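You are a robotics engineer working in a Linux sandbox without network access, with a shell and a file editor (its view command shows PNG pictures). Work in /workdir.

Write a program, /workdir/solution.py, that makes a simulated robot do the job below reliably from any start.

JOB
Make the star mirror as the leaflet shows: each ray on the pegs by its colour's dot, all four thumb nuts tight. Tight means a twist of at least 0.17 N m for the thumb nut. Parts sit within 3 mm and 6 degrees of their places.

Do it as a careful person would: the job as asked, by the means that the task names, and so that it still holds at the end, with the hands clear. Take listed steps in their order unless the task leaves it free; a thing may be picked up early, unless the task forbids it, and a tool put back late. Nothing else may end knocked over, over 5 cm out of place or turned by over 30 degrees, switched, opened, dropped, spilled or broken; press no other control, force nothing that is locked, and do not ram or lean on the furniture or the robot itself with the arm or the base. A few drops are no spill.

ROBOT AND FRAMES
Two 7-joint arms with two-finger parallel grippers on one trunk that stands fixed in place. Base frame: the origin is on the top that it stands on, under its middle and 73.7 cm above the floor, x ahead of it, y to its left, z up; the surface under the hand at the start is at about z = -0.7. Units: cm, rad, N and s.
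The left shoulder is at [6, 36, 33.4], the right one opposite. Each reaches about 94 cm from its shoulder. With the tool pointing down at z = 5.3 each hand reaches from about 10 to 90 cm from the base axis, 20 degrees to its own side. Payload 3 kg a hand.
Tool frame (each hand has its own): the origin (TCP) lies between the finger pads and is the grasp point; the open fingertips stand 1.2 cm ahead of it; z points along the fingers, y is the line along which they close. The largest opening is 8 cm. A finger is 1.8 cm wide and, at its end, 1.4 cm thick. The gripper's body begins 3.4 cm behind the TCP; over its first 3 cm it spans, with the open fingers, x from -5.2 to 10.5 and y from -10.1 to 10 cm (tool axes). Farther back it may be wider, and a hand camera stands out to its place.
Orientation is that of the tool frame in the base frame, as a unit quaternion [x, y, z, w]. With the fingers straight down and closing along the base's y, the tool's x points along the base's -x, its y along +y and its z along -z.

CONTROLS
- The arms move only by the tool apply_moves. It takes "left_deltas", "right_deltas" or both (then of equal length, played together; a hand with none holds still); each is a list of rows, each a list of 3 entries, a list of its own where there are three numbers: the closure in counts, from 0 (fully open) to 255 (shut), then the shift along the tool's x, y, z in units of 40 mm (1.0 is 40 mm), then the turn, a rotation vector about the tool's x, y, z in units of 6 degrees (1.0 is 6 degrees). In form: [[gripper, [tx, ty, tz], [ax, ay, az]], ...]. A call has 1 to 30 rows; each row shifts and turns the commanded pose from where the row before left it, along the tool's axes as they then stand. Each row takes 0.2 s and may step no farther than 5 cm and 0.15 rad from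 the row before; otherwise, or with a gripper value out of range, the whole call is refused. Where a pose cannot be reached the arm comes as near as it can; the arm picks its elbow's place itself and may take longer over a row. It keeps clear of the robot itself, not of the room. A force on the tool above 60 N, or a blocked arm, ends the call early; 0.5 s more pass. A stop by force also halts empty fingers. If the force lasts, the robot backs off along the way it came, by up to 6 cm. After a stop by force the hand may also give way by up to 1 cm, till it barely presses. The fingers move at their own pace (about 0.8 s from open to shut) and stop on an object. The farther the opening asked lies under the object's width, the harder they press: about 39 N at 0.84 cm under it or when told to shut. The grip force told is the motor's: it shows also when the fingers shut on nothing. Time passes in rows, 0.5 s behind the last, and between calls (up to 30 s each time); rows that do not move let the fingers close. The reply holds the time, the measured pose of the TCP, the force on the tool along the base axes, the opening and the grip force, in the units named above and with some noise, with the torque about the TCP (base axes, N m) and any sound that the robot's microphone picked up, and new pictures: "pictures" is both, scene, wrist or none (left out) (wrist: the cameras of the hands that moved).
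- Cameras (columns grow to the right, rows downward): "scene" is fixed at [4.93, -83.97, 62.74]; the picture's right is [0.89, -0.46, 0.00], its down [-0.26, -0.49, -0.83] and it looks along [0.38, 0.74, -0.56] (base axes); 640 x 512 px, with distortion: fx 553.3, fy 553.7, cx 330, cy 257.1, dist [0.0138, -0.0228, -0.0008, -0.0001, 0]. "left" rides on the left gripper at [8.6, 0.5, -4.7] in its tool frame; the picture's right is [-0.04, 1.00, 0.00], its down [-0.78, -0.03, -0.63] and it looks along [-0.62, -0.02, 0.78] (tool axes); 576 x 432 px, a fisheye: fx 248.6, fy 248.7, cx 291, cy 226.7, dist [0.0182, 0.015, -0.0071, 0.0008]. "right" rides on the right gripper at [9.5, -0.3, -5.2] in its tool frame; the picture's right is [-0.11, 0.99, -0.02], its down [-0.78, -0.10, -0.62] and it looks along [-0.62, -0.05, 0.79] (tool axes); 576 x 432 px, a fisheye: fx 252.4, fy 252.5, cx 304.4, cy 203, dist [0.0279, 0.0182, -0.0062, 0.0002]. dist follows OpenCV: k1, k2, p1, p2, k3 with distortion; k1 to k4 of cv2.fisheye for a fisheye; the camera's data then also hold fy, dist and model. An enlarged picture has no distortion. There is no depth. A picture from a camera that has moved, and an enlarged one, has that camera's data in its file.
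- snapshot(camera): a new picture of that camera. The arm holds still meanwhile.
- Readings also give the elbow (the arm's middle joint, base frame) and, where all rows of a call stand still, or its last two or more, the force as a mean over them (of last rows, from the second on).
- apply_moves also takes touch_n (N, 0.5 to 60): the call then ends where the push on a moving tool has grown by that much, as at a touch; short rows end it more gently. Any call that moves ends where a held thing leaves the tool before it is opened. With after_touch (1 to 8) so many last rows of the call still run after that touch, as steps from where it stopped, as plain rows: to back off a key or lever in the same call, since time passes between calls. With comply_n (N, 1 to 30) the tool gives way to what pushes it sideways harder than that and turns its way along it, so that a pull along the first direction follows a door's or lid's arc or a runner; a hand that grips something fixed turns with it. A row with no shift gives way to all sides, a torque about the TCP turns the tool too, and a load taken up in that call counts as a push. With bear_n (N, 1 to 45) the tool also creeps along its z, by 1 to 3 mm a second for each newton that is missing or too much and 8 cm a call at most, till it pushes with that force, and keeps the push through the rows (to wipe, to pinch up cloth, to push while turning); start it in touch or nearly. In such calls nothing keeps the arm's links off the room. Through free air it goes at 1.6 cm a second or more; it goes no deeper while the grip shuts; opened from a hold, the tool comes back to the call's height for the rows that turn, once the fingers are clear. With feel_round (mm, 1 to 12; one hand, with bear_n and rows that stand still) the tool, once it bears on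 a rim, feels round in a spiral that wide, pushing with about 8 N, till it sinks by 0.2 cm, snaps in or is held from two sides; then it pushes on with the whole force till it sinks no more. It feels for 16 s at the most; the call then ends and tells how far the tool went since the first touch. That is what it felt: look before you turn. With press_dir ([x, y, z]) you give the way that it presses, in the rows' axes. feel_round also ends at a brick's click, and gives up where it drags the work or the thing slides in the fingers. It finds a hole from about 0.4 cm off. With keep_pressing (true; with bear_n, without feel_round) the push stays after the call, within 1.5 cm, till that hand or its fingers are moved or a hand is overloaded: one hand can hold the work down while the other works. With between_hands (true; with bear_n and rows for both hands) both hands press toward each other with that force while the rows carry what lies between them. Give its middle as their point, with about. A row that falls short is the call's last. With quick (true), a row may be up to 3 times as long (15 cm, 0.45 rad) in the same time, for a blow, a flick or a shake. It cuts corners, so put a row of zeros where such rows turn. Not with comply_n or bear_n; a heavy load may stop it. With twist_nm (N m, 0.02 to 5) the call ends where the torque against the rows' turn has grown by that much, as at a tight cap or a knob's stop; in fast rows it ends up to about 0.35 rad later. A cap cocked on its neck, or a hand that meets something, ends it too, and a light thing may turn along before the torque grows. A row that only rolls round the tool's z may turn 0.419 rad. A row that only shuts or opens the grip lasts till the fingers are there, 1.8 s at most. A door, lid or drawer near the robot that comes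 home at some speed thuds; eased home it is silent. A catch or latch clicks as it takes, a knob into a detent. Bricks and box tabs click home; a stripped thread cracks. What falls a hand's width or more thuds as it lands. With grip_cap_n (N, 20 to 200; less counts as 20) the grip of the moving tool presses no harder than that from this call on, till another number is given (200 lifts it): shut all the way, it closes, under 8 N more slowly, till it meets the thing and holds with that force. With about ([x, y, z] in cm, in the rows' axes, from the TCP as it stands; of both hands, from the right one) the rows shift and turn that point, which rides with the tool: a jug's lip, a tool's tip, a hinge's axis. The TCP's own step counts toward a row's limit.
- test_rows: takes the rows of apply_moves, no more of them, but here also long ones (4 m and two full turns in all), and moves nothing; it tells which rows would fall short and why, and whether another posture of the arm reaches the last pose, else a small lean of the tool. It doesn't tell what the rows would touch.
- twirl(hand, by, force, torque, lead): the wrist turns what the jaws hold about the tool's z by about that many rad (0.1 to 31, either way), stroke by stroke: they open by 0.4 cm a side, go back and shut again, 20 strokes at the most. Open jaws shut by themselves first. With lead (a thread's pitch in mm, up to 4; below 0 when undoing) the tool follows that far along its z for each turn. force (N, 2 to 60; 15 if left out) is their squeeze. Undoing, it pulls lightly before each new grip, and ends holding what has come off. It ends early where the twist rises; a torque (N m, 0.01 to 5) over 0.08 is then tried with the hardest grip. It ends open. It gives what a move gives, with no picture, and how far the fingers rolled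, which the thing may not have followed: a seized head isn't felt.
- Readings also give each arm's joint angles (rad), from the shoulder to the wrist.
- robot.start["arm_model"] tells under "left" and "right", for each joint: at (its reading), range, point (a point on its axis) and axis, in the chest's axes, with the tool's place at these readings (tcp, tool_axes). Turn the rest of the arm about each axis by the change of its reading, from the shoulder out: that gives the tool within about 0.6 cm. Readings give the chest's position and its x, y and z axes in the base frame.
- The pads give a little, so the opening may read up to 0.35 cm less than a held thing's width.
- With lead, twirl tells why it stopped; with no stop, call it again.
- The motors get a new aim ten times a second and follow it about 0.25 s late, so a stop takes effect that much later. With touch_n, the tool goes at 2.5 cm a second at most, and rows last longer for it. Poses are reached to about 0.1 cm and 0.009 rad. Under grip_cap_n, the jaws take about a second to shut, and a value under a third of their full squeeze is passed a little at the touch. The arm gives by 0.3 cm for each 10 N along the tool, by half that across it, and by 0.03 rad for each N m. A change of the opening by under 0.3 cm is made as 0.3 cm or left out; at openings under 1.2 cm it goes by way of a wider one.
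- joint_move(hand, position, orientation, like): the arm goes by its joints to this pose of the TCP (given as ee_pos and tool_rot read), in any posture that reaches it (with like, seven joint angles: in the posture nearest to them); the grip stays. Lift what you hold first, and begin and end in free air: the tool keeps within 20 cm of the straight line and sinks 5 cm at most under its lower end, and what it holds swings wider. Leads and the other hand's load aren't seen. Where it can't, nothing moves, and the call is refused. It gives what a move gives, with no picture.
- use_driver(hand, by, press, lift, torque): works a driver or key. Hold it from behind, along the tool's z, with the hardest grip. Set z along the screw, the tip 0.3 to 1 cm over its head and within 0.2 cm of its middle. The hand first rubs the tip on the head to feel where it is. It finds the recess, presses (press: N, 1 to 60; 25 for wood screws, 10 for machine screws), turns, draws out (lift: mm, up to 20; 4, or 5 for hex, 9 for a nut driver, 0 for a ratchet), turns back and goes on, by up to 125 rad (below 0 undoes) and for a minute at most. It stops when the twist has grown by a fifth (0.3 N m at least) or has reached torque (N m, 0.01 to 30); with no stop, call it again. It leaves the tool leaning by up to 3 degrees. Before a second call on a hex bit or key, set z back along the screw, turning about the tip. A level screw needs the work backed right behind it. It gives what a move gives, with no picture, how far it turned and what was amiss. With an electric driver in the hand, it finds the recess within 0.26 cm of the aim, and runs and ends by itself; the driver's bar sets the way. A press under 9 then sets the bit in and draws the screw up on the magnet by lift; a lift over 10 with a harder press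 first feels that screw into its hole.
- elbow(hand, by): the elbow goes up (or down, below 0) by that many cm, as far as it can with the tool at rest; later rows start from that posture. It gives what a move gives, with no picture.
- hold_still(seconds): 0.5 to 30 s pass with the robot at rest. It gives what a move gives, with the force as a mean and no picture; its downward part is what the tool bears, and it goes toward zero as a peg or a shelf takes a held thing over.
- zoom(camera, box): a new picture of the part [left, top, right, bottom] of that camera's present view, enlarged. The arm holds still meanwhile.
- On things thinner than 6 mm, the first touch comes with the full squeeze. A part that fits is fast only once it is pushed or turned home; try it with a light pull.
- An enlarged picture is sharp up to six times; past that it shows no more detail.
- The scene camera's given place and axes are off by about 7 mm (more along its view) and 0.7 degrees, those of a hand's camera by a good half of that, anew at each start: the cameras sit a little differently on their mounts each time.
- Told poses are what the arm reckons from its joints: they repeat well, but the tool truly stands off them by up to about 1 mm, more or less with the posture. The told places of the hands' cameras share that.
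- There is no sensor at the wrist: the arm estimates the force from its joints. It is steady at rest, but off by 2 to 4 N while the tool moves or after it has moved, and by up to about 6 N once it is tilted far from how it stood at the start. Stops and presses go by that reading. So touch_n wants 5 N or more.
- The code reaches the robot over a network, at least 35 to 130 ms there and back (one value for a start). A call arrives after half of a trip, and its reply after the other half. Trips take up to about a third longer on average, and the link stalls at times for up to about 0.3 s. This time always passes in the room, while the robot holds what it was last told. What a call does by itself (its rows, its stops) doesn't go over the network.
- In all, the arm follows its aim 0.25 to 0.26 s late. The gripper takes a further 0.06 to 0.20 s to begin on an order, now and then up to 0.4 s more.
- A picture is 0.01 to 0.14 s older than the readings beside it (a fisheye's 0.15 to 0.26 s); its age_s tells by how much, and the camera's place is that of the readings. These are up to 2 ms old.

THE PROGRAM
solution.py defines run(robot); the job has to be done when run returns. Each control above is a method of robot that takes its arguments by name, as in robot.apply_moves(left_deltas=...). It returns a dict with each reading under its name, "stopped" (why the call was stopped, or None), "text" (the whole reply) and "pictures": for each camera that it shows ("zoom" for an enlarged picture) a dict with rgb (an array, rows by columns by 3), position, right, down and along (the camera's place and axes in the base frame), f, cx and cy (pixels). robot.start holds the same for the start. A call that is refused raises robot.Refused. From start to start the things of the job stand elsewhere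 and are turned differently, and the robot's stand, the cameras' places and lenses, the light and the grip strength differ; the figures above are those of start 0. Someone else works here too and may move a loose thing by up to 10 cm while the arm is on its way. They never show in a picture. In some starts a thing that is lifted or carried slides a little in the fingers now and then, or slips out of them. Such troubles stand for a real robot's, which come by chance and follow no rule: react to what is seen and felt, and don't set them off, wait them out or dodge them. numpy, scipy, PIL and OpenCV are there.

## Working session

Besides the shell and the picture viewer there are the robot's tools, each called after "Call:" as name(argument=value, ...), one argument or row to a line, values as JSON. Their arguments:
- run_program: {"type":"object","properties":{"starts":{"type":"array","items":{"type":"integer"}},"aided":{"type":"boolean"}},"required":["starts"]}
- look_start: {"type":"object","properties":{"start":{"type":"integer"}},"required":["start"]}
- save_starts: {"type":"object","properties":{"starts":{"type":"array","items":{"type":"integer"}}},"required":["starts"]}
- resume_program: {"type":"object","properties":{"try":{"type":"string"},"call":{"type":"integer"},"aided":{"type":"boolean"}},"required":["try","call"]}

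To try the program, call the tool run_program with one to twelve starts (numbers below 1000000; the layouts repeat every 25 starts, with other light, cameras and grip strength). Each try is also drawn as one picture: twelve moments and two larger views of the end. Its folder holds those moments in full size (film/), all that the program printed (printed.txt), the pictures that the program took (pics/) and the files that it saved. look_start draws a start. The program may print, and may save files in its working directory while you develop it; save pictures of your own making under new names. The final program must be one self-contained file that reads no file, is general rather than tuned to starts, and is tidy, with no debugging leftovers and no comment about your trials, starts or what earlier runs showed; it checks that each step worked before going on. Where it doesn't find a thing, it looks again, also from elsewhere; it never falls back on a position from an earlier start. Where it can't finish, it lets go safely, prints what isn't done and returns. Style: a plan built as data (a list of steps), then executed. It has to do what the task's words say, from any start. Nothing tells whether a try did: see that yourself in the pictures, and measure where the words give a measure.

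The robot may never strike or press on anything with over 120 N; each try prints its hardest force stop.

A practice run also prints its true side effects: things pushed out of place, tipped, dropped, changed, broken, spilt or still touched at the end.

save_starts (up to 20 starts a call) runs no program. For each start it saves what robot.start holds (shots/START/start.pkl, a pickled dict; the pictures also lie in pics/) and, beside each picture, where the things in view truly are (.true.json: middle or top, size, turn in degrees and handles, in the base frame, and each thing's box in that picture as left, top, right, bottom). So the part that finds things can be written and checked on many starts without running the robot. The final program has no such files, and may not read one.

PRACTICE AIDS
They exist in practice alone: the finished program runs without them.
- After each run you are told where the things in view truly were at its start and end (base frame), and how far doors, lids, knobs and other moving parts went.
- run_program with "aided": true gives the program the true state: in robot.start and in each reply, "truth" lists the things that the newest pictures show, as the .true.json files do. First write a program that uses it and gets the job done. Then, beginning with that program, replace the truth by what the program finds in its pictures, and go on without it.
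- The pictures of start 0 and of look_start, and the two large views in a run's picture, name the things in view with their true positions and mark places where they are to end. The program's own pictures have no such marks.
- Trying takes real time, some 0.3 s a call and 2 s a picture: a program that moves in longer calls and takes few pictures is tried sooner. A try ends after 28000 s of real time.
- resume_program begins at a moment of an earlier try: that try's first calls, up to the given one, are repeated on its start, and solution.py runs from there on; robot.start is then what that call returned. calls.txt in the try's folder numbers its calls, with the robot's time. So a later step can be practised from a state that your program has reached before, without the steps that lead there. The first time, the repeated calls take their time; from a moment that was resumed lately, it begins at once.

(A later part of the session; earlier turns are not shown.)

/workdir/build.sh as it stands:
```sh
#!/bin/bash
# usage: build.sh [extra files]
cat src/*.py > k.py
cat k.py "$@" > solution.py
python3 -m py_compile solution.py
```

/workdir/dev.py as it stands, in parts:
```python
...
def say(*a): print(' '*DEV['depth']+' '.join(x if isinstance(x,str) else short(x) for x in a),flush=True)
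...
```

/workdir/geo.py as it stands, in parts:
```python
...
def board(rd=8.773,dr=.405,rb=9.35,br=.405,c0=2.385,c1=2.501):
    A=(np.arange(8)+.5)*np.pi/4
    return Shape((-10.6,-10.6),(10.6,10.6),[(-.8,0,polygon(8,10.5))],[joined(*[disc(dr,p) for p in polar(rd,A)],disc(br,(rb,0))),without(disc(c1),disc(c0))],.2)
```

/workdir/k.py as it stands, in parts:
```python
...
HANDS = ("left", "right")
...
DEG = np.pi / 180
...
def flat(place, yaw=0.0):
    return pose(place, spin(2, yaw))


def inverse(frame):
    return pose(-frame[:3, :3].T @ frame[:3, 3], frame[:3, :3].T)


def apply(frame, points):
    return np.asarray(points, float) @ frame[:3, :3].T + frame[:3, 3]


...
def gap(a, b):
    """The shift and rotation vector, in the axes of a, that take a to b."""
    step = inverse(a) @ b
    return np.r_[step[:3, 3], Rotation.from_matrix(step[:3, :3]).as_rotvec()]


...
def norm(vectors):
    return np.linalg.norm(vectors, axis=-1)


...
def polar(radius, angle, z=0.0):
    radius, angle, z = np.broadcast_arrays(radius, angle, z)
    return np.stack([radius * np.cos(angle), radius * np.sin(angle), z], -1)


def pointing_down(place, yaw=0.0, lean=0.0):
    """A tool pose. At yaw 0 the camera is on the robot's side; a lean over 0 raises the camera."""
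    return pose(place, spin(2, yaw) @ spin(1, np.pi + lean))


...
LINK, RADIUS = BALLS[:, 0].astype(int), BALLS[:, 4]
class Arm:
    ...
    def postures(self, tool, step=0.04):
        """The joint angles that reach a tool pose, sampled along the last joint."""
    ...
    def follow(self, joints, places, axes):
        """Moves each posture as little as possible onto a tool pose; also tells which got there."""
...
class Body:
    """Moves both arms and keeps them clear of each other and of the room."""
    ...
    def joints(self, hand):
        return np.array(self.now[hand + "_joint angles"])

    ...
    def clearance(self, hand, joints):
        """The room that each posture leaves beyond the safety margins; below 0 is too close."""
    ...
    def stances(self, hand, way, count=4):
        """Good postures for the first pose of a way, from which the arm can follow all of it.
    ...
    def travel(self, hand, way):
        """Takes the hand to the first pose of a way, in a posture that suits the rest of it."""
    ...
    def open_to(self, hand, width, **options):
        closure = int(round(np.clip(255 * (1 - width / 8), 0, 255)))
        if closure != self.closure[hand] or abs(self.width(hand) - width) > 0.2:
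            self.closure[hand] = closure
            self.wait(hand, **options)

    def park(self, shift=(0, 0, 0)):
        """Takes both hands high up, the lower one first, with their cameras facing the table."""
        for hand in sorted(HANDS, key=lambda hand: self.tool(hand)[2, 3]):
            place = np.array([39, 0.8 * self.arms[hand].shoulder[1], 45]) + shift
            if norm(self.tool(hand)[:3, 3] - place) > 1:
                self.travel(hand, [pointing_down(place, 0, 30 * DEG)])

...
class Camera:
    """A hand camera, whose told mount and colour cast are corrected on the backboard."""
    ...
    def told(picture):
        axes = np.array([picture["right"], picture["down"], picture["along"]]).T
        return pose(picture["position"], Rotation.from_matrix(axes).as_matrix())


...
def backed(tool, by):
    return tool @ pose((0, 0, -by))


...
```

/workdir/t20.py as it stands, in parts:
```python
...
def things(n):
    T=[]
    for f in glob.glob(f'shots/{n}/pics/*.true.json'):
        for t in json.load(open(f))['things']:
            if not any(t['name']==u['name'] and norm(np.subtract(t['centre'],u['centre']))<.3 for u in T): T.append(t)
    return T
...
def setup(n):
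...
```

```bash
cd /workdir && ls runs/016_start50 | grep -v "^v0" | head -20; ls runs/016_start50/film; grep -n "Trouble" runs/016_start50/log.txt | head; grep -n -B12 -A3 "Trouble" runs/016_start30/log.txt | head -50 | cut -c1-260
```

```text
calls.txt
film
film.png
log.txt
pics
printed.txt
solution.py
00_0s.png
01_35s.png
02_85s.png
03_119s.png
04_193s.png
05_266s.png
06_408s.png
07_567s.png
08_698s.png
09_817s.png
10_1008s.png
11_1139s.png
194:  !! insert Trouble('the right arm finds no clear way to [37. -4.  9.]')
195: !! fit Trouble('the right arm finds no clear way to [37. -4.  9.]')
196:Trouble: the right arm finds no clear way to [37. -4.  9.]
408: !! fit Trouble('no thumb nut is seen within reach')
409:Trouble: no thumb nut is seen within reach
427: !! fit Trouble('no thumb nut is seen within reach')
428:Trouble: no thumb nut is seen within reach
446: !! fit Trouble('no thumb nut is seen within reach')
447:Trouble: no thumb nut is seen within reach
464: !! fit Trouble('no thumb nut is seen within reach')
345-  closed 2.07 65.30 [ 0.1  1.3 -1.1] <30.48 3.26 3.75 y150.3 t0.4> [ 0.83  0.07 -0.12  0.5 ]
346- wrench  left -> True
347- twists 0.20/2.07 0.28/2.07 0.26/2.07 0.23/2.07 0.36/2.07 0.35/2.07
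348- board #670 0.97 [-0.04 -0.01  0.02 -0.07] 
349- locate #671 thumb nut <30.47 3.23 2.41 y0.7 t0.1> -> S0.66<30.48 3.25 1.86 y-21.5 t0.2> d [  0.01   0.02  -0.55   0.19  -0.03 -22.11] 0.9s
350- offsets [0.03 0.16 0.01]
351-fit  thumb nut at 90 @806 #671
352- survey  [thumb nut] @806 #671
353- choose  thumb nut<19.95 38.11 0.13 y2.7 t0.2> thumb nut at 90 -> {left thumb nut<19.95 38.11 0.13 y2.7 t0.2> <0.00 0.00 1.81 y-15.0 t10.0>}
354- pick  {left thumb nut<19.95 38.11 0.13 y2.7 t0.2> <0.00 0.00 1.81 y-15.0 t10.0>} @810 #672
355-  locate #677 thumb nut <19.95 38.11 0.13 y2.7 t0.2> -> S0.93<19.93 38.10 0.09 y2.7 t0.1> d [-0.02 -0.01 -0.05  0.04 -0.22  0.03] 0.1s
356-    #678 apply_moves None ODD left hand out of reach, approached as far as the arm can: row 2 (row 2: the arm would meet the robot's body; short by 0.5 cm and 0.0 rad) <20.56 38.00 5.51 y-12.3 t10.2>
357:  !! pick Trouble('the left arm fell short of [20.2 38.   3.6]')
358: !! fit Trouble('the left arm fell short of [20.2 38.   3.6]')
359:Trouble: the left arm fell short of [20.2 38.   3.6]
360-recover  @818 #678
361-fit  thumb nut at 90 @820 #679
362- survey  [thumb nut] @820 #679
363- choose  thumb nut<19.93 38.10 0.09 y2.7 t0.1> thumb nut at 90 -> {left thumb nut<19.93 38.10 0.09 y2.7 t0.1> <0.00 0.00 1.81 y-15.0 t10.0>}
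364- pick  {left thumb nut<19.93 38.10 0.09 y2.7 t0.1> <0.00 0.00 1.81 y-15.0 t10.0>} @827 #682
365-  locate #686 thumb nut <19.93 38.10 0.09 y2.7 t0.1> -> S0.93<19.93 38.10 0.09 y2.8 t0.1> d [-0.    0.    0.   -0.01  0.02  0.06] 0.1s
366-    #687 apply_moves None ODD left hand out of reach, approached as far as the arm can: row 2 (row 2: the arm would meet the robot's body; short by 0.8 cm and 0.0 rad) <20.56 37.97 5.76 y-12.2 t9.8>
367:  !! pick Trouble('the left arm fell short of [20.2 38.   3.6]')
368: !! fit Trouble('the left arm fell short of [20.2 38.   3.6]')
369:Trouble: the left arm fell short of [20.2 38.   3.6]
370-recover  @834 #687
371-fit  thumb nut at 90 @836 #688
372- survey  [thumb nut] @836 #688
373- choose  thumb nut<19.93 38.10 0.09 y2.8 t0.1> thumb nut at 90 -> {left thumb nut<19.93 38.10 0.09 y2.8 t0.1> <0.00 0.00 1.81 y-15.0 t10.0>}
374- pick  {left thumb nut<19.93 38.10 0.09 y2.8 t0.1> <0.00 0.00 1.81 y-15.0 t10.0>} @841 #690
375-  locate #695 thumb nut <19.93 38.10 0.09 y2.8 t0.1> -> S0.93<19.93 38.10 0.09 y2.8 t0.1> d [-0.   -0.01  0.    0.01 -0.   -0.01] 0.1s
376-    #696 apply_moves None ODD left hand out of reach, approached as far as the arm can: row 2 (row 2: the arm would meet the robot's body; short by 0.8 cm and 0.0 rad) <20.61 37.92 5.76 y-12.5 t9.9>
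377:  !! pick Trouble('the left arm fell short of [20.2 38.   3.6]')
378: !! fit Trouble('the left arm fell short of [20.2 38.   3.6]')
379:Trouble: the left arm fell short of [20.2 38.   3.6]
380-recover  @851 #696
381-fit  thumb nut at 90 @852 #697
382- survey  [thumb nut] @852 #697
383- choose  thumb nut<19.93 38.10 0.09 y2.8 t0.1> thumb nut at 90 -> {left thumb nut<19.93 38.10 0.09 y2.8 t0.1> <0.00 0.00 1.81 y-15.0 t10.0>}
384- pick  {left thumb nut<19.93 38.10 0.09 y2.8 t0.1> <0.00 0.00 1.81 y-15.0 t10.0>} @858 #700
385-  locate #705 thumb nut <19.93 38.10 0.09 y2.8 t0.1> -> S0.93<19.93 38.11 0.08 y2.8 t0.1> d [-0.    0.01 -0.01  0.   -0.   -0.02] 0.1s
386-    #706 apply_moves None ODD left hand out of reach, approached as far as the arm can: row 2 (row 2: the arm would meet the robot's body; short by 0.8 cm and 0.0 rad) <20.58 37.92 5.81 y-12.4 t10.0>
387:  !! pick Trouble('the left arm fell short of [20.2 38.1  3.6]')
388: !! fit Trouble('the left arm fell short of [20.2 38.1  3.6]')
389:Trouble: the left arm fell short of [20.2 38.1  3.6]
390-recover  @867 #706
391-   #707 apply_moves None ODD left hand out of reach, approached as far as the arm can: row 2 (row 2: the arm would meet the robot's body; short by 1.1 cm and 0.0 rad) <20.57 37.94 7.57 y-12.4 t10.0>
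392-fit  thumb nut at 90 @869 #707
393- survey  [thumb nut] @869 #707
394- choose  thumb nut<19.93 38.11 0.08 y2.8 t0.1> thumb nut at 90 -> {left thumb nut<19.93 38.11 0.08 y2.8 t0.1> <0.00 0.00 1.81 y-15.0 t10.0>}
```

View /workdir/runs/016_start50/film.png

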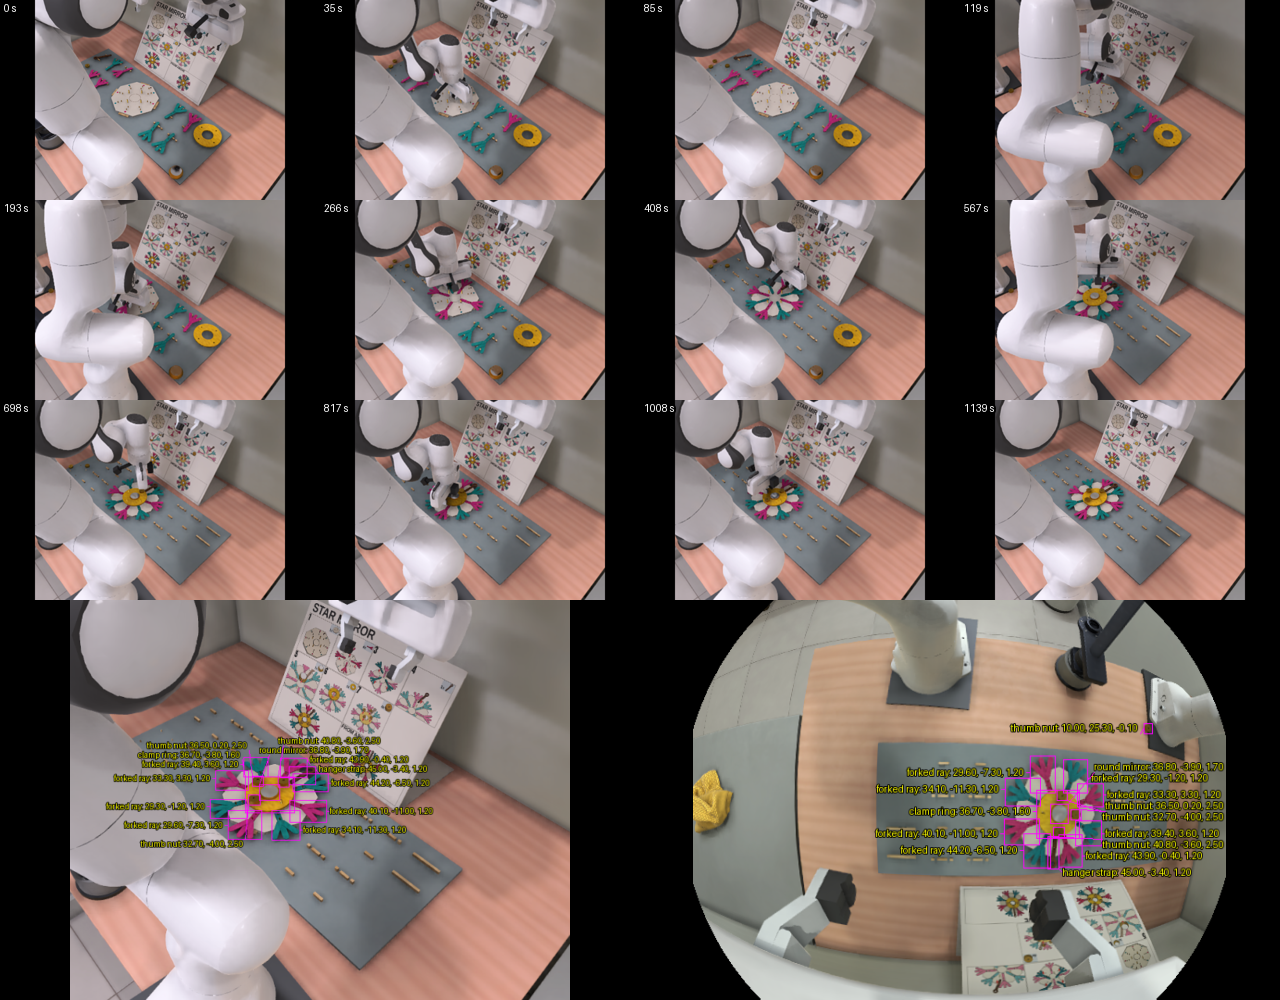

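```bash
cd /workdir && grep -n "thumb nut <\(9\|10\)\." runs/016_start50/log.txt | head -5 | cut -c1-200; ls runs/016_start50/pics | head -30; ls runs/016_start50/pics | wc -l
```

```text
47: locate #98 thumb nut <10.05 25.44 -0.39 y4.5 t0.0> -> S0.85<10.04 25.42 -0.55 y12.4 t0.2> d [-0.01 -0.02 -0.16 -0.21  0.02  7.85] 0.1s
425:  locate #828 thumb nut <10.08 25.35 -0.43 y-16.4 t0.0> -> S0.87<10.02 25.39 -0.56 y-17.7 t0.2> d [-0.07  0.02 -0.13 -0.14  0.19 -1.32] 0.1s
444:  locate #848 thumb nut <10.08 25.35 -0.43 y-16.4 t0.0> -> S0.87<10.02 25.39 -0.58 y-17.6 t0.2> d [-0.07  0.02 -0.15 -0.19  0.16 -1.19] 0.1s
462:  locate #867 thumb nut <10.08 25.35 -0.43 y-16.4 t0.0> -> S0.86<10.03 25.38 -0.56 y-17.6 t0.3> d [-0.06  0.02 -0.13 -0.29  0.08 -1.23] 0.1s
481:  locate #887 thumb nut <10.08 25.35 -0.43 y-16.4 t0.0> -> S0.86<10.02 25.39 -0.57 y-17.6 t0.3> d [-0.07  0.02 -0.14 -0.22  0.13 -1.21] 0.1s
000_left.json
000_left.png
000_right.json
000_right.png
000_scene.json
000_scene.png
007_left.json
007_left.png
008_right.json
008_right.png
009_zoom.json
009_zoom.png
013_zoom.json
013_zoom.png
016_zoom.json
016_zoom.png
020_zoom.json
020_zoom.png
023_zoom.json
023_zoom.png
027_zoom.json
027_zoom.png
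030_zoom.json
030_zoom.png
042_zoom.json
042_zoom.png
045_zoom.json
045_zoom.png
049_zoom.json
049_zoom.png
632
```

```bash
cd /workdir && ls runs/016_start50/pics | grep "^09\|^82" | grep png | tr '\n' ' '; cat mont.py; python3 mont.py 3 1 runs/016_start50/pics/09[4-8]_zoom.png runs/016_start50/pics/007_left.png
```

```text
090_zoom.png 091_zoom.png 093_zoom.png 094_zoom.png 095_zoom.png 096_zoom.png 097_zoom.png 098_zoom.png 099_zoom.png import sys,cv2,numpy as np
def mont(ims,cols=3,out='m.png',scale=1):
    ims=[cv2.imread(i) if isinstance(i,str) else i for i in ims]
    ims=[cv2.cvtColor(i,cv2.COLOR_GRAY2BGR) if i.ndim==2 else i for i in ims]
    if scale!=1: ims=[cv2.resize(i,None,fx=scale,fy=scale,interpolation=cv2.INTER_AREA if scale<1 else cv2.INTER_CUBIC) for i in ims]
    h=max(i.shape[0] for i in ims);w=max(i.shape[1] for i in ims)
    cols=min(cols,len(ims))
    rows=(len(ims)+cols-1)//cols
    M=np.zeros((rows*h,cols*w,3),np.uint8)
    for k,i in enumerate(ims): M[k//cols*h:k//cols*h+i.shape[0],k%cols*w:k%cols*w+i.shape[1]]=i
    cv2.imwrite(out,M)
if __name__=='__main__':
    mont(sys.argv[3:],int(sys.argv[1]),scale=float(sys.argv[2]))
```

View /workdir/m.png

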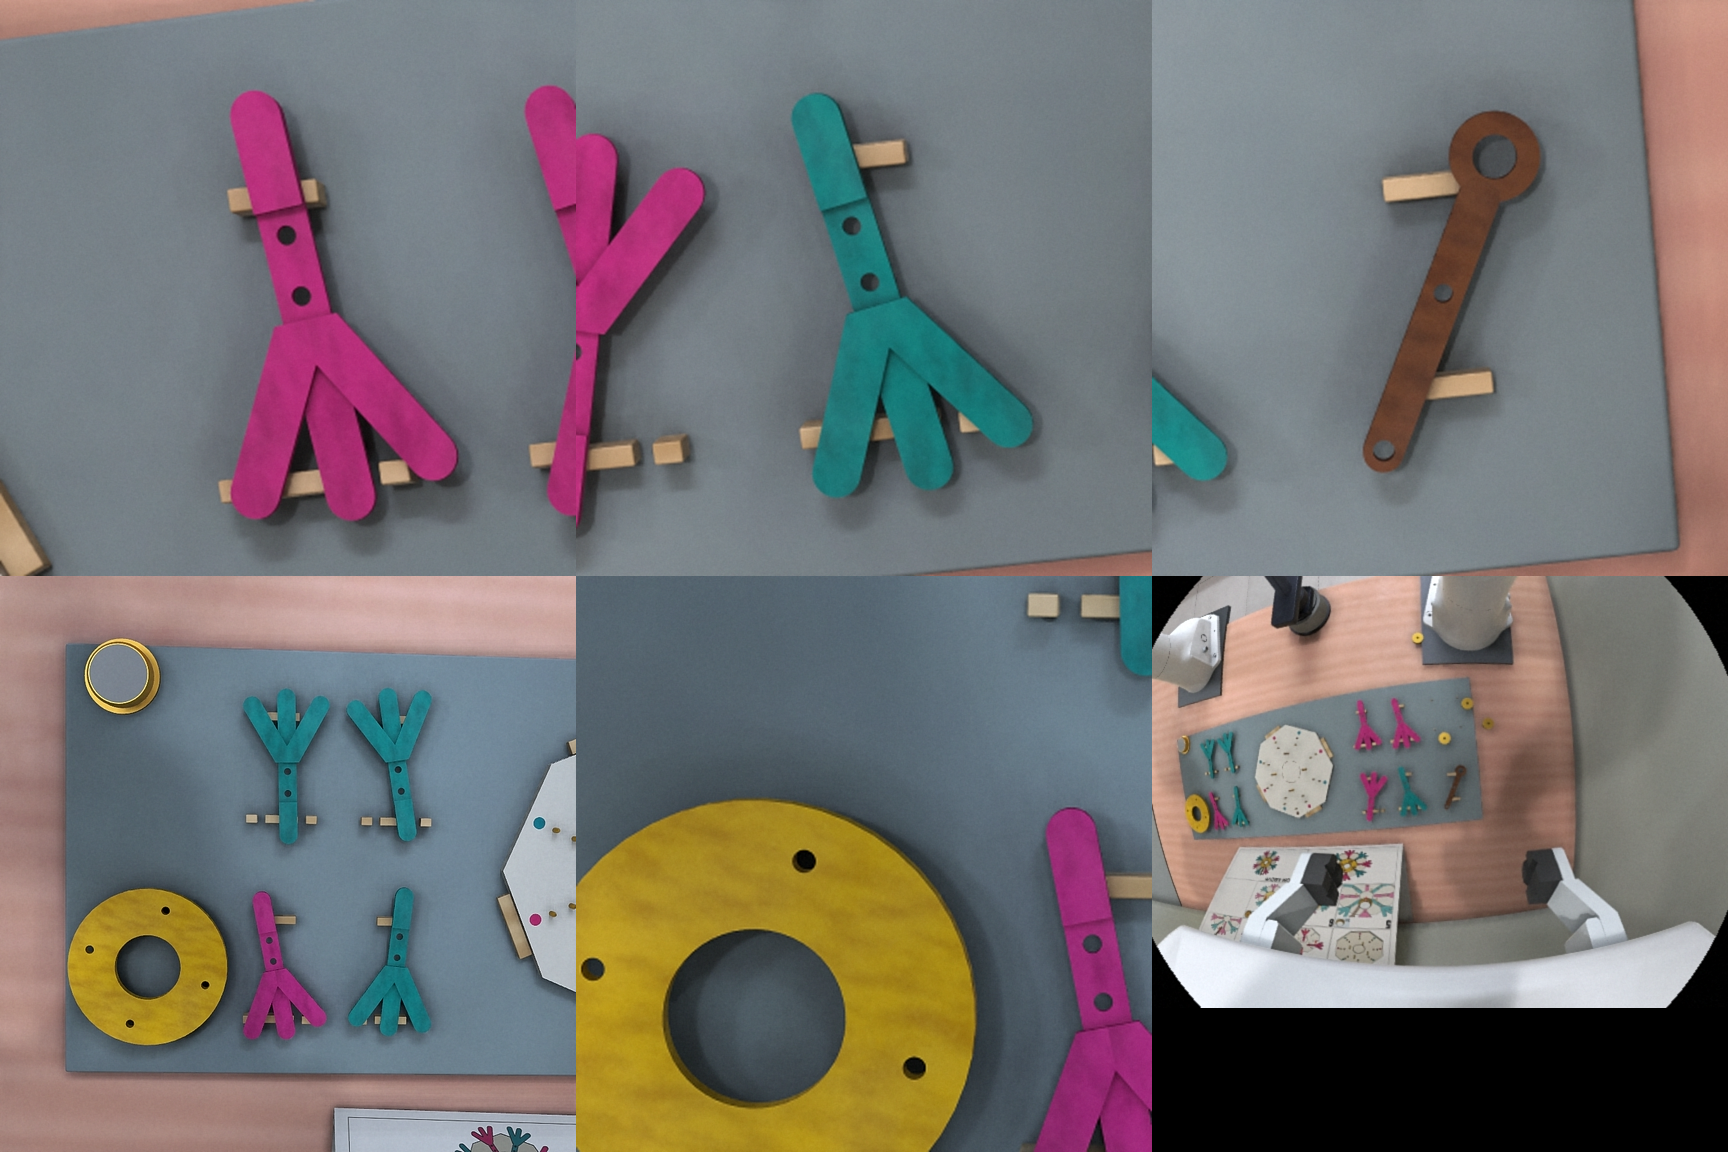

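```bash
cd /workdir && sed -n 672,680p runs/016_start30/calls.txt | cut -c1-300; cat > t22.py <<'E'
from t20 import *
def parts(B,hand,joints):
    self=B; arm, other = self.arms[hand], HANDS[hand == "left"]
    balls = arm.balls(joints); outer, upper = LINK >= 4, LINK <= 1
    def from_post(centre, radius, top): return np.hypot(norm(balls[..., :2] - centre), np.maximum(balls[..., 2] - top, 0)) - radius
    def from_balls(mine, centres, radii): return (norm(mine[:, :, None] - centres[:, None]) - radii).min(2)
    d=dict(own=np.where(upper,99,from_post(arm.shoulder[:2], 9.6, 33)),foot=np.where(upper,99,from_post(arm.shoulder[:2] - (7, 0), 12.5, 4)),
      self=np.where(outer,from_balls(balls, balls[:, upper], RADIUS[upper] + 2),99),post=from_post((0, 0), 8, 90),osh=from_post(self.arms[other].shoulder[:2], 10, 33),
      oarm=from_balls(balls, self.arms[other].balls(self.joints(other)), RADIUS + 3))
    return {k:v-RADIUS for k,v in d.items()}
def show(B,h,q):
    return ' '.join('%s %.1f(L%d)'%(k,v.min(),LINK[v.argmin()]) for k,v in parts(B,h,q).items())
if __name__=='__main__':
    R,B,N,F=setup(5)
    T=pointing_down((19.93,38.1,1.9),-12.3*DEG,10*DEG)
    for c,q in B.stances('left',[backed(T,6),T]):
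        print(round(c,1),q)
        for P in (backed(T,6),backed(T,1.7),pointing_down((20.56,38,5.5),-12.3*DEG,10*DEG),pointing_down((20.56,38,7.6),-12.3*DEG,10*DEG)):
            q2=B.arms['left'].follow(q,P[:3,3],P[:3,:3])[0]; print('    ',q2,show(B,'left',q2))
    R,B,N,F=setup(0); print(B.joints('left'))
    for h in HANDS:
      for lean in (0,10,20,30,40,50,-20,-30):
        best=(-99,)
        for yaw in np.arange(-180,180,15):
            T=pointing_down((10,25.3,1.3),yaw*DEG,lean*DEG); q=B.arms[h].postures(T)
            if len(q):
                c=B.clearance(h,q); k=c.argmax()
                if c[k]>best[0]: best=(c[k],yaw,q[k])
        if len(best)>1: print(h,lean,'%.1f'%best[0],best[1],best[2],show(B,h,best[2]))
E
python3 t22.py
```

```text
672 809.7 s joint_move
673 811.6 s apply_moves
674 814.7 s joint_move
675 816.6 s joint_move
676 817.4 s apply_moves
677 817.5 s zoom
678 818.5 s apply_moves
679 820.2 s apply_moves
680 822.0 s joint_move
[ 0.11 -0.35  0.04  2.09  0.09  1.91  0.15]
left 0 -3.4 135 [ 0.5   0.31  0.29  3.03 -2.69  0.2  -0.45] own -3.4(L7) foot -1.6(L7) self -3.4(L5) post 9.3(L4) osh 37.1(L4) oarm 31.7(L4)
left 10 -4.6 -15 [ 0.39  0.4   0.21  2.95 -2.58  0.04 -3.37] own -4.3(L7) foot -4.6(L7) self -0.1(L5) post 9.1(L7) osh 40.1(L4) oarm 34.1(L3)
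left 20 -3.3 -15 [ 0.32  0.53  0.73  2.88  2.37 -0.15 -1.61] own -3.3(L7) foot -3.2(L7) self 2.2(L4) post 5.2(L4) osh 36.5(L4) oarm 29.4(L3)
left 30 -2.5 -15 [ 0.68  0.62 -0.15  2.75 -2.47 -0.36 -3.57] own -2.5(L7) foot -1.6(L7) self 5.1(L7) post 9.6(L7) osh 40.3(L7) oarm 29.1(L3)
left 40 -2.1 -15 [ 0.8   0.76 -0.26  2.64 -2.44 -0.57 -3.61] own -2.1(L7) foot -0.0(L7) self 5.0(L7) post 9.8(L7) osh 39.1(L3) oarm 26.4(L3)
left 50 -1.4 -15 [-0.03  0.42  0.57  3.01  0.06  0.61  0.27] own -1.4(L7) foot 1.6(L7) self 3.8(L5) post 10.1(L7) osh 40.0(L7) oarm 36.2(L4)
left -20 -2.1 150 [ 0.77  0.51 -0.03  2.8  -2.68 -0.2  -0.25] own -1.2(L7) foot 1.4(L7) self 5.1(L5) post 8.4(L7) osh 35.5(L4) oarm 28.0(L3)
left -30 -8.1 150 [-2.72 -0.68 -2.65  2.67  2.8  -0.38  0.71] own -0.3(L7) foot 2.7(L7) self 7.0(L5) post 4.6(L4) osh 31.3(L4) oarm 26.6(L3)
right 0 -5.6 -30 [ 0.66  1.06  0.9   1.84 -1.13  0.86 -3.61] own 17.8(L3) foot 34.2(L3) self 22.2(L4) post 1.8(L4) osh -5.0(L7) oarm -5.6(L5)
right 10 -4.1 -120 [ 1.33  0.71  0.14  2.   -0.54  0.31 -2.25] own 17.9(L3) foot 32.8(L4) self 22.4(L4) post -3.4(L4) osh -4.1(L7) oarm -3.1(L5)
right 20 -3.5 -120 [ 0.53  1.14  1.    1.97 -1.77  0.85 -1.61] own 17.8(L3) foot 29.3(L4) self 20.7(L4) post 0.5(L4) osh -3.5(L7) oarm 0.3(L5)
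right 30 -2.9 -15 [ 0.41  1.26  1.    1.89 -0.82  0.62  1.99] own 17.7(L3) foot 31.4(L3) self 22.5(L4) post 6.3(L4) osh -2.9(L7) oarm 3.7(L7)
right 40 -2.5 -15 [1.17 0.78 0.23 1.86 0.9  0.71 0.83] own 17.9(L3) foot 34.7(L4) self 22.5(L4) post -0.9(L3) osh -2.5(L7) oarm -1.2(L4)
right 50 -1.8 -15 [0.85 0.9  0.52 1.85 0.76 0.71 0.83] own 17.9(L3) foot 34.5(L4) self 23.0(L4) post 6.1(L3) osh -1.8(L7) oarm 2.3(L4)
right -20 -2.1 150 [-2.11 -0.77 -2.71  2.01  0.13  0.31 -1.41] own 17.9(L3) foot 35.5(L4) self 23.9(L4) post 1.5(L3) osh -1.6(L7) oarm 1.8(L5)
right -30 -8.1 -180 [ 0.61  1.08  0.84  1.83 -0.37  0.69 -1.65] own 17.8(L3) foot 34.1(L3) self 24.4(L4) post 7.7(L4) osh -5.0(L7) oarm 3.0(L4)
```

```bash
cd /workdir && cat > x3.py <<'E'
@wrapped
def run(robot):
    B=Body(robot); B.room=flat((36.7,-3.8,1.0),3*DEG)
    for h in HANDS:
        B.open_to(h,3.1)
        for bearing,lean in itertools.product((0,-70),(0,15,30,45,-20)):
            yaw=(bearing+(180 if lean<0 else 0))*DEG
            at=lambda r,z:pointing_down(np.array([6,36,z])+polar(r,bearing*DEG),yaw,lean*DEG)
            try: B.travel(h,[at(18,8),at(17,2)])
            except Trouble as e: say(h,bearing,lean,str(e)); continue
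            marks=[B.aim[h],at(18,5),at(18,2)]+[at(r,2) for r in np.arange(17,7,-1)]
            rows=[[B.closure[h],(s[:3]/4).tolist(),(s[3:]/(6*DEG)).tolist()] for s in (gap(a,b) for a,b in zip(marks,marks[1:]))]
            r=robot.test_rows(**{h+'_deltas':rows})
            say(h,bearing,lean,B.joints(h),r['text'][:330].replace('\n',' | '))
        B.park()
E
./build.sh dev.py x3.py; head -8 runs/016_start50/calls.txt
```

```text
1 2.1 s apply_moves
2 3.2 s apply_moves
3 5.1 s joint_move
4 7.0 s joint_move
5 7.8 s apply_moves
6 7.9 s snapshot
7 8.2 s snapshot
8 8.4 s zoom
```

Call:
resume_program(
  try="016_start50",
  call=7,
)

```text
start 50: the program ran to its end; ended at 36 s after 15 calls; force stops 0; side effects: none; picture: runs/020_start50/film.png
truly, at the start (base frame, cm): forked ray middle [28.1, 21.5, 1.1], turned 15.0 degrees; forked ray middle [31.0, -22.4, 1.1], turned -166.0 degrees; forked ray middle [45.6, -29.4, 1.1], turned 16.0 degrees; forked ray middle [44.6, -21.1, 1.1], turned -1.0 degrees; forked ray middle [28.0, 14.0, 1.1], turned 10.0 degrees; forked ray middle [41.9, 22.5, 1.1], turned 15.0 degrees; forked ray middle [42.8, 14.8, 1.1], turned 170.0 degrees; forked ray middle [31.9, -29.9, 1.1], turned -174.0 degrees; hanger strap middle [41.4, 31.8, 1.1], turned 68.0 degrees; round mirror middle [27.0, -41.5, 0.9], turned -39.0 degrees; clamp ring middle [46.4, -38.0, 1.2], turned -102.0 degrees; thumb nut middle [31.5, 30.2, 0.8], turned -47.0 degrees; thumb nut middle [28.6, 39.1, -0.1], turned 166.0 degrees; leaflet middle [64.8, -1.3, 13.5], turned -87.0 degrees; eight-sided backboard middle [36.8, -3.8, 1.6], turned -86.0 degrees; mirror kit board middle [36.8, -3.8, 0.2], turned -86.0 degrees
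truly, at the end (base frame, cm): forked ray middle [28.1, 21.5, 1.1], turned 15.0 degrees; forked ray middle [31.0, -22.4, 1.1], turned -166.0 degrees; forked ray middle [45.6, -29.4, 1.1], turned 16.0 degrees; forked ray middle [44.6, -21.1, 1.1], turned -1.0 degrees; forked ray middle [28.0, 14.0, 1.1], turned 10.0 degrees; forked ray middle [41.9, 22.5, 1.1], turned 15.0 degrees; forked ray middle [42.8, 14.8, 1.1], turned 170.0 degrees; forked ray middle [31.9, -29.9, 1.1], turned -174.0 degrees; hanger strap middle [41.4, 31.8, 1.1], turned 68.0 degrees; round mirror middle [27.0, -41.5, 0.9], turned -39.0 degrees; clamp ring middle [46.4, -38.0, 1.2], turned -102.0 degrees; thumb nut middle [10.0, 25.3, -0.1], turned 132.0 degrees; thumb nut middle [24.6, 34.9, 0.8], turned -161.0 degrees; thumb nut middle [31.5, 30.2, 0.8], turned -47.0 degrees; thumb nut middle [28.6, 39.1, -0.1], turned 166.0 degrees
```

```bash
cd /workdir && cat runs/020*/log.txt | cut -c1-420
```

```text
left 0 0 the left arm finds no clear way to [24. 36.  8.]
left 0 15 the left arm finds no clear way to [24. 36.  8.]
left 0 30 the left arm finds no clear way to [24. 36.  8.]
left 0 45 [ 0.69  0.07 -0.67  2.86  0.06  1.01 -0.05] left hand would fall short: row 7, 8, 9, 10, 11, 12 (row 7: the arm would meet the robot's body; short by 0.6 cm and 0.0 rad; no clear posture reaches the last pose from here)
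left 0 -20 the left arm finds no clear way to [24. 36.  8.]
left -70 0 the left arm finds no clear way to [12. 19.  8.]
left -70 15 the left arm finds no clear way to [12. 19.  8.]
left -70 30 the left arm finds no clear way to [12. 19.  8.]
left -70 45 [-0.2   0.27  1.3   2.86 -0.31  1.05  0.25] left hand would fall short: row 7, 8, 9, 10, 11, 12 (row 7: the arm would meet the robot's body; short by 0.8 cm and 0.0 rad; no clear posture reaches the last pose from here)
left -70 -20 the left arm finds no clear way to [12. 19.  8.]
right 0 0 the right arm finds no clear way to [24. 36.  8.]
right 0 15 the right arm finds no clear way to [24. 36.  8.]
right 0 30 the right arm finds no clear way to [24. 36.  8.]
right 0 45 the right arm finds no clear way to [24. 36.  8.]
right 0 -20 the right arm finds no clear way to [24. 36.  8.]
right -70 0 the right arm finds no clear way to [12. 19.  8.]
right -70 15 the right arm finds no clear way to [12. 19.  8.]
right -70 30 the right arm finds no clear way to [12. 19.  8.]
right -70 45 [ 0.08  1.2   1.07  2.2  -2.33  0.27 -2.19] right hand would fall short: row 7, 8, 9, 10, 11, 12 (row 7: the arm would meet the robot's body; short by 0.8 cm and 0.0 rad; no clear posture reaches the last pose from here)
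right -70 -20 the right arm finds no clear way to [12. 19.  8.]
END 15.504053831100464 36.1
```

```bash
cd /workdir && cat > x3.py <<'E'
@wrapped
def run(robot):
    B=Body(robot); B.room=flat((36.7,-3.8,-0.5),3*DEG)
    for h in HANDS:
        B.open_to(h,3.1)
        for bearing,(turn,lean) in itertools.product((0,-35,-70),((180,0),(180,-10),(180,-20),(0,60))):
            yaw=(bearing+turn)*DEG
            at=lambda r,z:pointing_down(np.array([6,36,z])+polar(r,bearing*DEG),yaw,lean*DEG)
            try: B.travel(h,[at(22,8),at(21,3)])
            except Trouble as e: say(h,bearing,lean,str(e)); continue
            for z in (2,8):
                marks=[B.aim[h],at(21,(8+z)/2),at(20,z)]+[at(r,z) for r in np.arange(19,7,-1)]
                rows=[[B.closure[h],(s[:3]/4).tolist(),(s[3:]/(6*DEG)).tolist()] for s in (gap(a,b) for a,b in zip(marks,marks[1:]))]
                r=robot.test_rows(**{h+'_deltas':rows})
                t=r['text'].replace('\n',' | ')
                say(h,bearing,turn,lean,z,B.joints(h),t[t.find('('):][:200])
        B.park()
    say(B.joints('left'))
E
./build.sh dev.py x3.py
```

```text
(no output)
```

Call:
resume_program(
  try="016_start50",
  call=7,
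)

```text
start 50: the program ran to its end; ended at 94 s after 77 calls; force stops 0; side effects: none; picture: runs/021_start50/film.png
truly, at the start (base frame, cm): forked ray middle [28.1, 21.5, 1.1], turned 15.0 degrees; forked ray middle [31.0, -22.4, 1.1], turned -166.0 degrees; forked ray middle [45.6, -29.4, 1.1], turned 16.0 degrees; forked ray middle [44.6, -21.1, 1.1], turned -1.0 degrees; forked ray middle [28.0, 14.0, 1.1], turned 10.0 degrees; forked ray middle [41.9, 22.5, 1.1], turned 15.0 degrees; forked ray middle [42.8, 14.8, 1.1], turned 170.0 degrees; forked ray middle [31.9, -29.9, 1.1], turned -174.0 degrees; hanger strap middle [41.4, 31.8, 1.1], turned 68.0 degrees; round mirror middle [27.0, -41.5, 0.9], turned -39.0 degrees; clamp ring middle [46.4, -38.0, 1.2], turned -102.0 degrees; thumb nut middle [31.5, 30.2, 0.8], turned -47.0 degrees; thumb nut middle [28.6, 39.1, -0.1], turned 166.0 degrees; leaflet middle [64.8, -1.3, 13.5], turned -87.0 degrees; eight-sided backboard middle [36.8, -3.8, 1.6], turned -86.0 degrees; mirror kit board middle [36.8, -3.8, 0.2], turned -86.0 degrees
truly, at the end (base frame, cm): forked ray middle [28.1, 21.5, 1.1], turned 15.0 degrees; forked ray middle [31.0, -22.4, 1.1], turned -166.0 degrees; forked ray middle [45.6, -29.4, 1.1], turned 16.0 degrees; forked ray middle [44.6, -21.1, 1.1], turned -1.0 degrees; forked ray middle [28.0, 14.0, 1.1], turned 10.0 degrees; forked ray middle [41.9, 22.5, 1.1], turned 15.0 degrees; forked ray middle [42.8, 14.8, 1.1], turned 170.0 degrees; forked ray middle [31.9, -29.9, 1.1], turned -174.0 degrees; hanger strap middle [41.4, 31.8, 1.1], turned 68.0 degrees; round mirror middle [27.0, -41.5, 0.9], turned -39.0 degrees; clamp ring middle [46.4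, -38.0, 1.2], turned -102.0 degrees; thumb nut middle [10.0, 25.3, -0.1], turned 132.0 degrees; thumb nut middle [24.6, 34.9, 0.8], turned -161.0 degrees; thumb nut middle [31.5, 30.2, 0.8], turned -47.0 degrees; thumb nut middle [28.6, 39.1, -0.1], turned 166.0 degrees
```

```bash
cd /workdir && cat runs/021*/log.txt | sed "s/the arm would meet the robot's//; s/no clear posture reaches the last pose from here//" | cut -c1-250
```

```text
left 0 180 0 2 [-0.56  0.17  0.71  2.76  2.73 -0.28  0.54] (row 7:  body; short by 0.5 cm and 0.0 rad; )
left 0 180 0 8 [-0.56  0.17  0.71  2.76  2.73 -0.28  0.54] (row 6:  body; short by 0.6 cm and 0.0 rad; )
left 0 180 -10 2 [-0.48  0.29  0.57  2.63  2.81 -0.45  0.4 ] (row 8:  body; short by 0.6 cm and 0.0 rad; )
left 0 180 -10 8 [-0.48  0.29  0.57  2.63  2.81 -0.45  0.4 ] (row 8:  body; short by 0.6 cm and 0.0 rad; )
left 0 -20 the left arm finds no clear way to [28. 36.  8.]
left 0 0 60 2 [ 0.02  0.31 -0.03  2.57  0.01  1.31 -0.01] (row 12:  body; short by 0.9 cm and 0.0 rad; ; it does with the tool turned by [0.0, 0.524, 0.0] rad about the base axes)
left 0 0 60 8 [ 0.02  0.31 -0.03  2.57  0.01  1.31 -0.01] (row 11:  body; short by 0.8 cm and 0.0 rad; )
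left -35 180 0 2 [ 0.03  0.16  0.71  2.76  2.74 -0.28  0.52] (row 7:  body; short by 0.8 cm and 0.0 rad; )
left -35 180 0 8 [ 0.03  0.16  0.71  2.76  2.74 -0.28  0.52] (row 6:  body; short by 0.6 cm and 0.0 rad; )
left -35 180 -10 2 [-0.16  0.38  0.92  2.66  2.54 -0.5   0.71] (row 8:  body; short by 0.9 cm and 0.0 rad; )
left -35 180 -10 8 [-0.16  0.38  0.92  2.66  2.54 -0.5   0.71] (row 8:  body; short by 0.9 cm and 0.0 rad; )
left -35 -20 the left arm finds no clear way to [24. 23.  8.]
left -35 0 60 2 [ 0.47  0.32  0.13  2.57 -0.03  1.31  0.03] (row 12:  body; short by 1.0 cm and 0.0 rad; ; it does with the tool turned by [0.297, 0.436, 0.0] rad about the base axes
left -35 0 60 8 [ 0.47  0.32  0.13  2.57 -0.03  1.31  0.03] (row 11:  body; short by 1.0 cm and 0.0 rad; )
left -70 180 0 2 [ 1.86  0.17 -0.8   2.77 -2.68 -0.28 -0.6 ] (row 7:  body; short by 0.8 cm and 0.0 rad; )
left -70 180 0 8 [ 1.86  0.17 -0.8   2.77 -2.68 -0.28 -0.6 ] (row 6:  body; short by 0.8 cm and 0.0 rad; )
left -70 180 -10 2 [ 1.87  0.34 -0.78  2.64 -2.67 -0.48 -0.56] (row 8:  body; short by 0.7 cm and 0.0 rad; )
left -70 180 -10 8 [ 1.87  0.34 -0.78  2.64 -2.67 -0.48 -0.56] (row 8:  body; short by 0.7 cm and 0.0 rad; )
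left -70 -20 the left arm finds no clear way to [14. 15.  8.]
left -70 60 the left arm finds no clear way to [14. 15.  8.]
right 0 180 0 2 [ 0.74  1.2   0.87  1.19 -0.9   1.14 -1.5 ] (row 7:  body; short by 0.5 cm and 0.0 rad; )
right 0 180 0 8 [ 0.74  1.2   0.87  1.19 -0.9   1.14 -1.5 ] (row 7: the arm would meet the other arm; short by 0.5 cm and 0.0 rad; )
right 0 180 -10 2 [ 0.86  1.12  0.62  1.14 -0.45  1.09 -1.73] (row 8:  body; short by 0.6 cm and 0.0 rad; )
right 0 180 -10 8 [ 0.86  1.12  0.62  1.14 -0.45  1.09 -1.73] (row 8: the arm would meet the other arm; short by 0.6 cm and 0.0 rad; )
right 0 180 -20 2 [ 0.95  1.13  0.45  1.02 -0.09  1.18 -1.92] (row 9:  body; short by 0.6 cm and 0.0 rad; )
right 0 180 -20 8 [ 0.95  1.13  0.45  1.02 -0.09  1.18 -1.92] (row 9:  body; short by 0.6 cm and 0.0 rad; )
right 0 60 the right arm finds no clear way to [28. 36.  8.]
right -35 180 0 2 [ 0.96  0.61  0.32  1.94 -0.3   0.64 -1.06] (row 7:  body; short by 0.7 cm and 0.0 rad; )
right -35 180 0 8 [ 0.96  0.61  0.32  1.94 -0.3   0.64 -1.06] (row 7:  body; short by 0.7 cm and 0.0 rad; )
right -35 180 -10 2 [ 0.93  0.6   0.33  1.98 -0.03  0.55 -1.31] (row 8:  body; short by 0.9 cm and 0.0 rad; )
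right -35 180 -10 8 [ 0.93  0.6   0.33  1.98 -0.03  0.55 -1.31] (row 8:  body; short by 0.9 cm and 0.0 rad; )
right -35 180 -20 2 [ 0.95  0.59  0.29  2.    0.37  0.52 -1.66] (row 9:  body; short by 0.9 cm and 0.0 rad; )
right -35 180 -20 8 [ 0.95  0.59  0.29  2.    0.37  0.52 -1.66] (row 9: the arm would meet the other arm; short by 1.0 cm and 0.0 rad; )
right -35 0 60 2 [0.87 0.7  0.2  1.9  1.25 0.99 0.67] (row 12:  body; short by 1.0 cm and 0.0 rad; ; it does with the tool turned by [0.297, 0.436, 0.0] rad about the base axes
right -35 0 60 8 [0.87 0.7  0.2  1.9  1.25 0.99 0.67] (row 11:  body; short by 1.0 cm and 0.0 rad; )
right -70 180 0 2 [ 0.16  1.05  1.25  2.22 -1.3   1.02  0.3 ] (row 7:  body; short by 0.8 cm and 0.0 rad; )
right -70 180 0 8 [ 0.16  1.05  1.25  2.22 -1.3   1.02  0.3 ] (row 5: the arm would meet the other arm; short by 0.4 cm and 0.0 rad; )
right -70 180 -10 2 [ 0.1   1.03  1.21  2.29 -1.41  0.8   0.34] (row 8:  body; short by 0.7 cm and 0.0 rad; )
right -70 180 -10 8 [ 0.1   1.03  1.21  2.29 -1.41  0.8   0.34] (row 8:  body; short by 0.7 cm and 0.0 rad; )
right -70 180 -20 2 [ 0.46  0.59  0.74  2.39 -1.13  0.14  0.26] (row 9:  body; short by 0.8 cm and 0.0 rad; )
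right -70 180 -20 8 [ 0.46  0.59  0.74  2.39 -1.13  0.14  0.26] (row 9:  body; short by 0.9 cm and 0.0 rad; )
right -70 60 the right arm finds no clear way to [14. 15.  8.]
[ 0.11 -0.35  0.04  2.09  0.09  1.91  0.15]
END 50.02644896507263 94.0
```

```bash
cd /workdir && python3 - <<'E'
from t20 import *
for n in range(12):
    R,B,N,F=setup(n)
    for t in things(n):
        if 'kit' in t['name']: print(n,t['name'],np.array(t['size'])/N.scale,t['size'],apply(inverse(N.board),t['centre']),t['foot_top_z'],N.board[2,3])
print({t['name'] for n in range(12) for t in things(n)})
E
cat top.py | head -30; ls runs/016_start27/pics | grep -v zoom | grep png | tail -5
```

```text
{'forked ray', 'clamp ring', 'leaflet', 'round mirror', 'eight-sided backboard', 'hanger strap', 'thumb nut'}
import pickle,numpy as np,cv2
from mont import mont
from lib0 import project
ims=[]
for s in (0,3,4,6,36,9):
    p=pickle.load(open(f'shots/{s}/start.pkl','rb'))['pictures']['scene']
    X,Y=np.meshgrid(np.arange(110,-30,-1/3),np.arange(120,-80,-1/3),indexing='ij')
    uv=project(p,np.c_[X.ravel(),Y.ravel(),-0.7+0*X.ravel()]).reshape(*X.shape,2).astype('f4')
    im=cv2.remap(p['rgb'][...,::-1].copy(),uv[...,0],uv[...,1],1)
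    for x in range(-20,110,20): cv2.line(im,(0,(110-x)*3),(600,(110-x)*3),(255,0,0),1); cv2.putText(im,str(x),(0,(110-x)*3),0,.4,(0,0,255))
    for y in range(-60,120,20): cv2.line(im,((120-y)*3,0),((120-y)*3,420),(255,0,0),1); cv2.putText(im,str(y),((120-y)*3,12),0,.4,(0,0,255))
    ims.append(im)
mont(ims,3)
841_left.png
914_left.png
935_right.png
944_right.png
950_left.png
```

```bash
cd /workdir && python3 - <<'E'
from t20 import *
import re
def load(f):
    d=json.load(open(f[:-4]+'.json')); d['rgb']=cv2.imread(f)[...,::-1]; return d
fs=sorted(glob.glob('runs/016_start50/pics/*_zoom.png'))[-14:]
R,B,N,F=setup(0); N.board=flat((36.8,-3.85,1.05),3.8*DEG)
S=9
X,Y=np.meshgrid(np.arange(22,-40,-1/S),np.arange(58,-48,-1/S),indexing='ij')
P=apply(N.board,np.stack([X,Y,0*X-.85],-1)); out=np.zeros((*X.shape,3),'u1'); best=np.full(X.shape,1e9)
for f in fs:
    d=load(f); T=Camera.told(d); s=apply(inverse(T),P); uv=np.array([d['cx'],d['cy']])+d['f']*s[...,:2]/np.maximum(s[...,2:],.1)
    h,w=d['rgb'].shape[:2]; ok=(uv[...,0]>0)&(uv[...,0]<w-1)&(uv[...,1]>0)&(uv[...,1]<h-1); c=norm(P-T[:3,3]); ok&=c<best
    im=cv2.remap(d['rgb'][...,::-1].copy(),uv.astype('f4'),None,1); out[ok]=im[ok]; best[ok]=c[ok]
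for x in range(-40,21,10): cv2.line(out,(0,(22-x)*S),(2000,(22-x)*S),(255,0,0),1); cv2.putText(out,str(x),(0,(22-x)*S),0,.4,(0,255,255))
for y in range(-40,51,10): cv2.line(out,((58-y)*S,0),((58-y)*S,2000),(255,0,0),1); cv2.putText(out,str(y),((58-y)*S,12),0,.4,(0,255,255))
cv2.imwrite('m.png',out)
E
```

```text
(no output)
```

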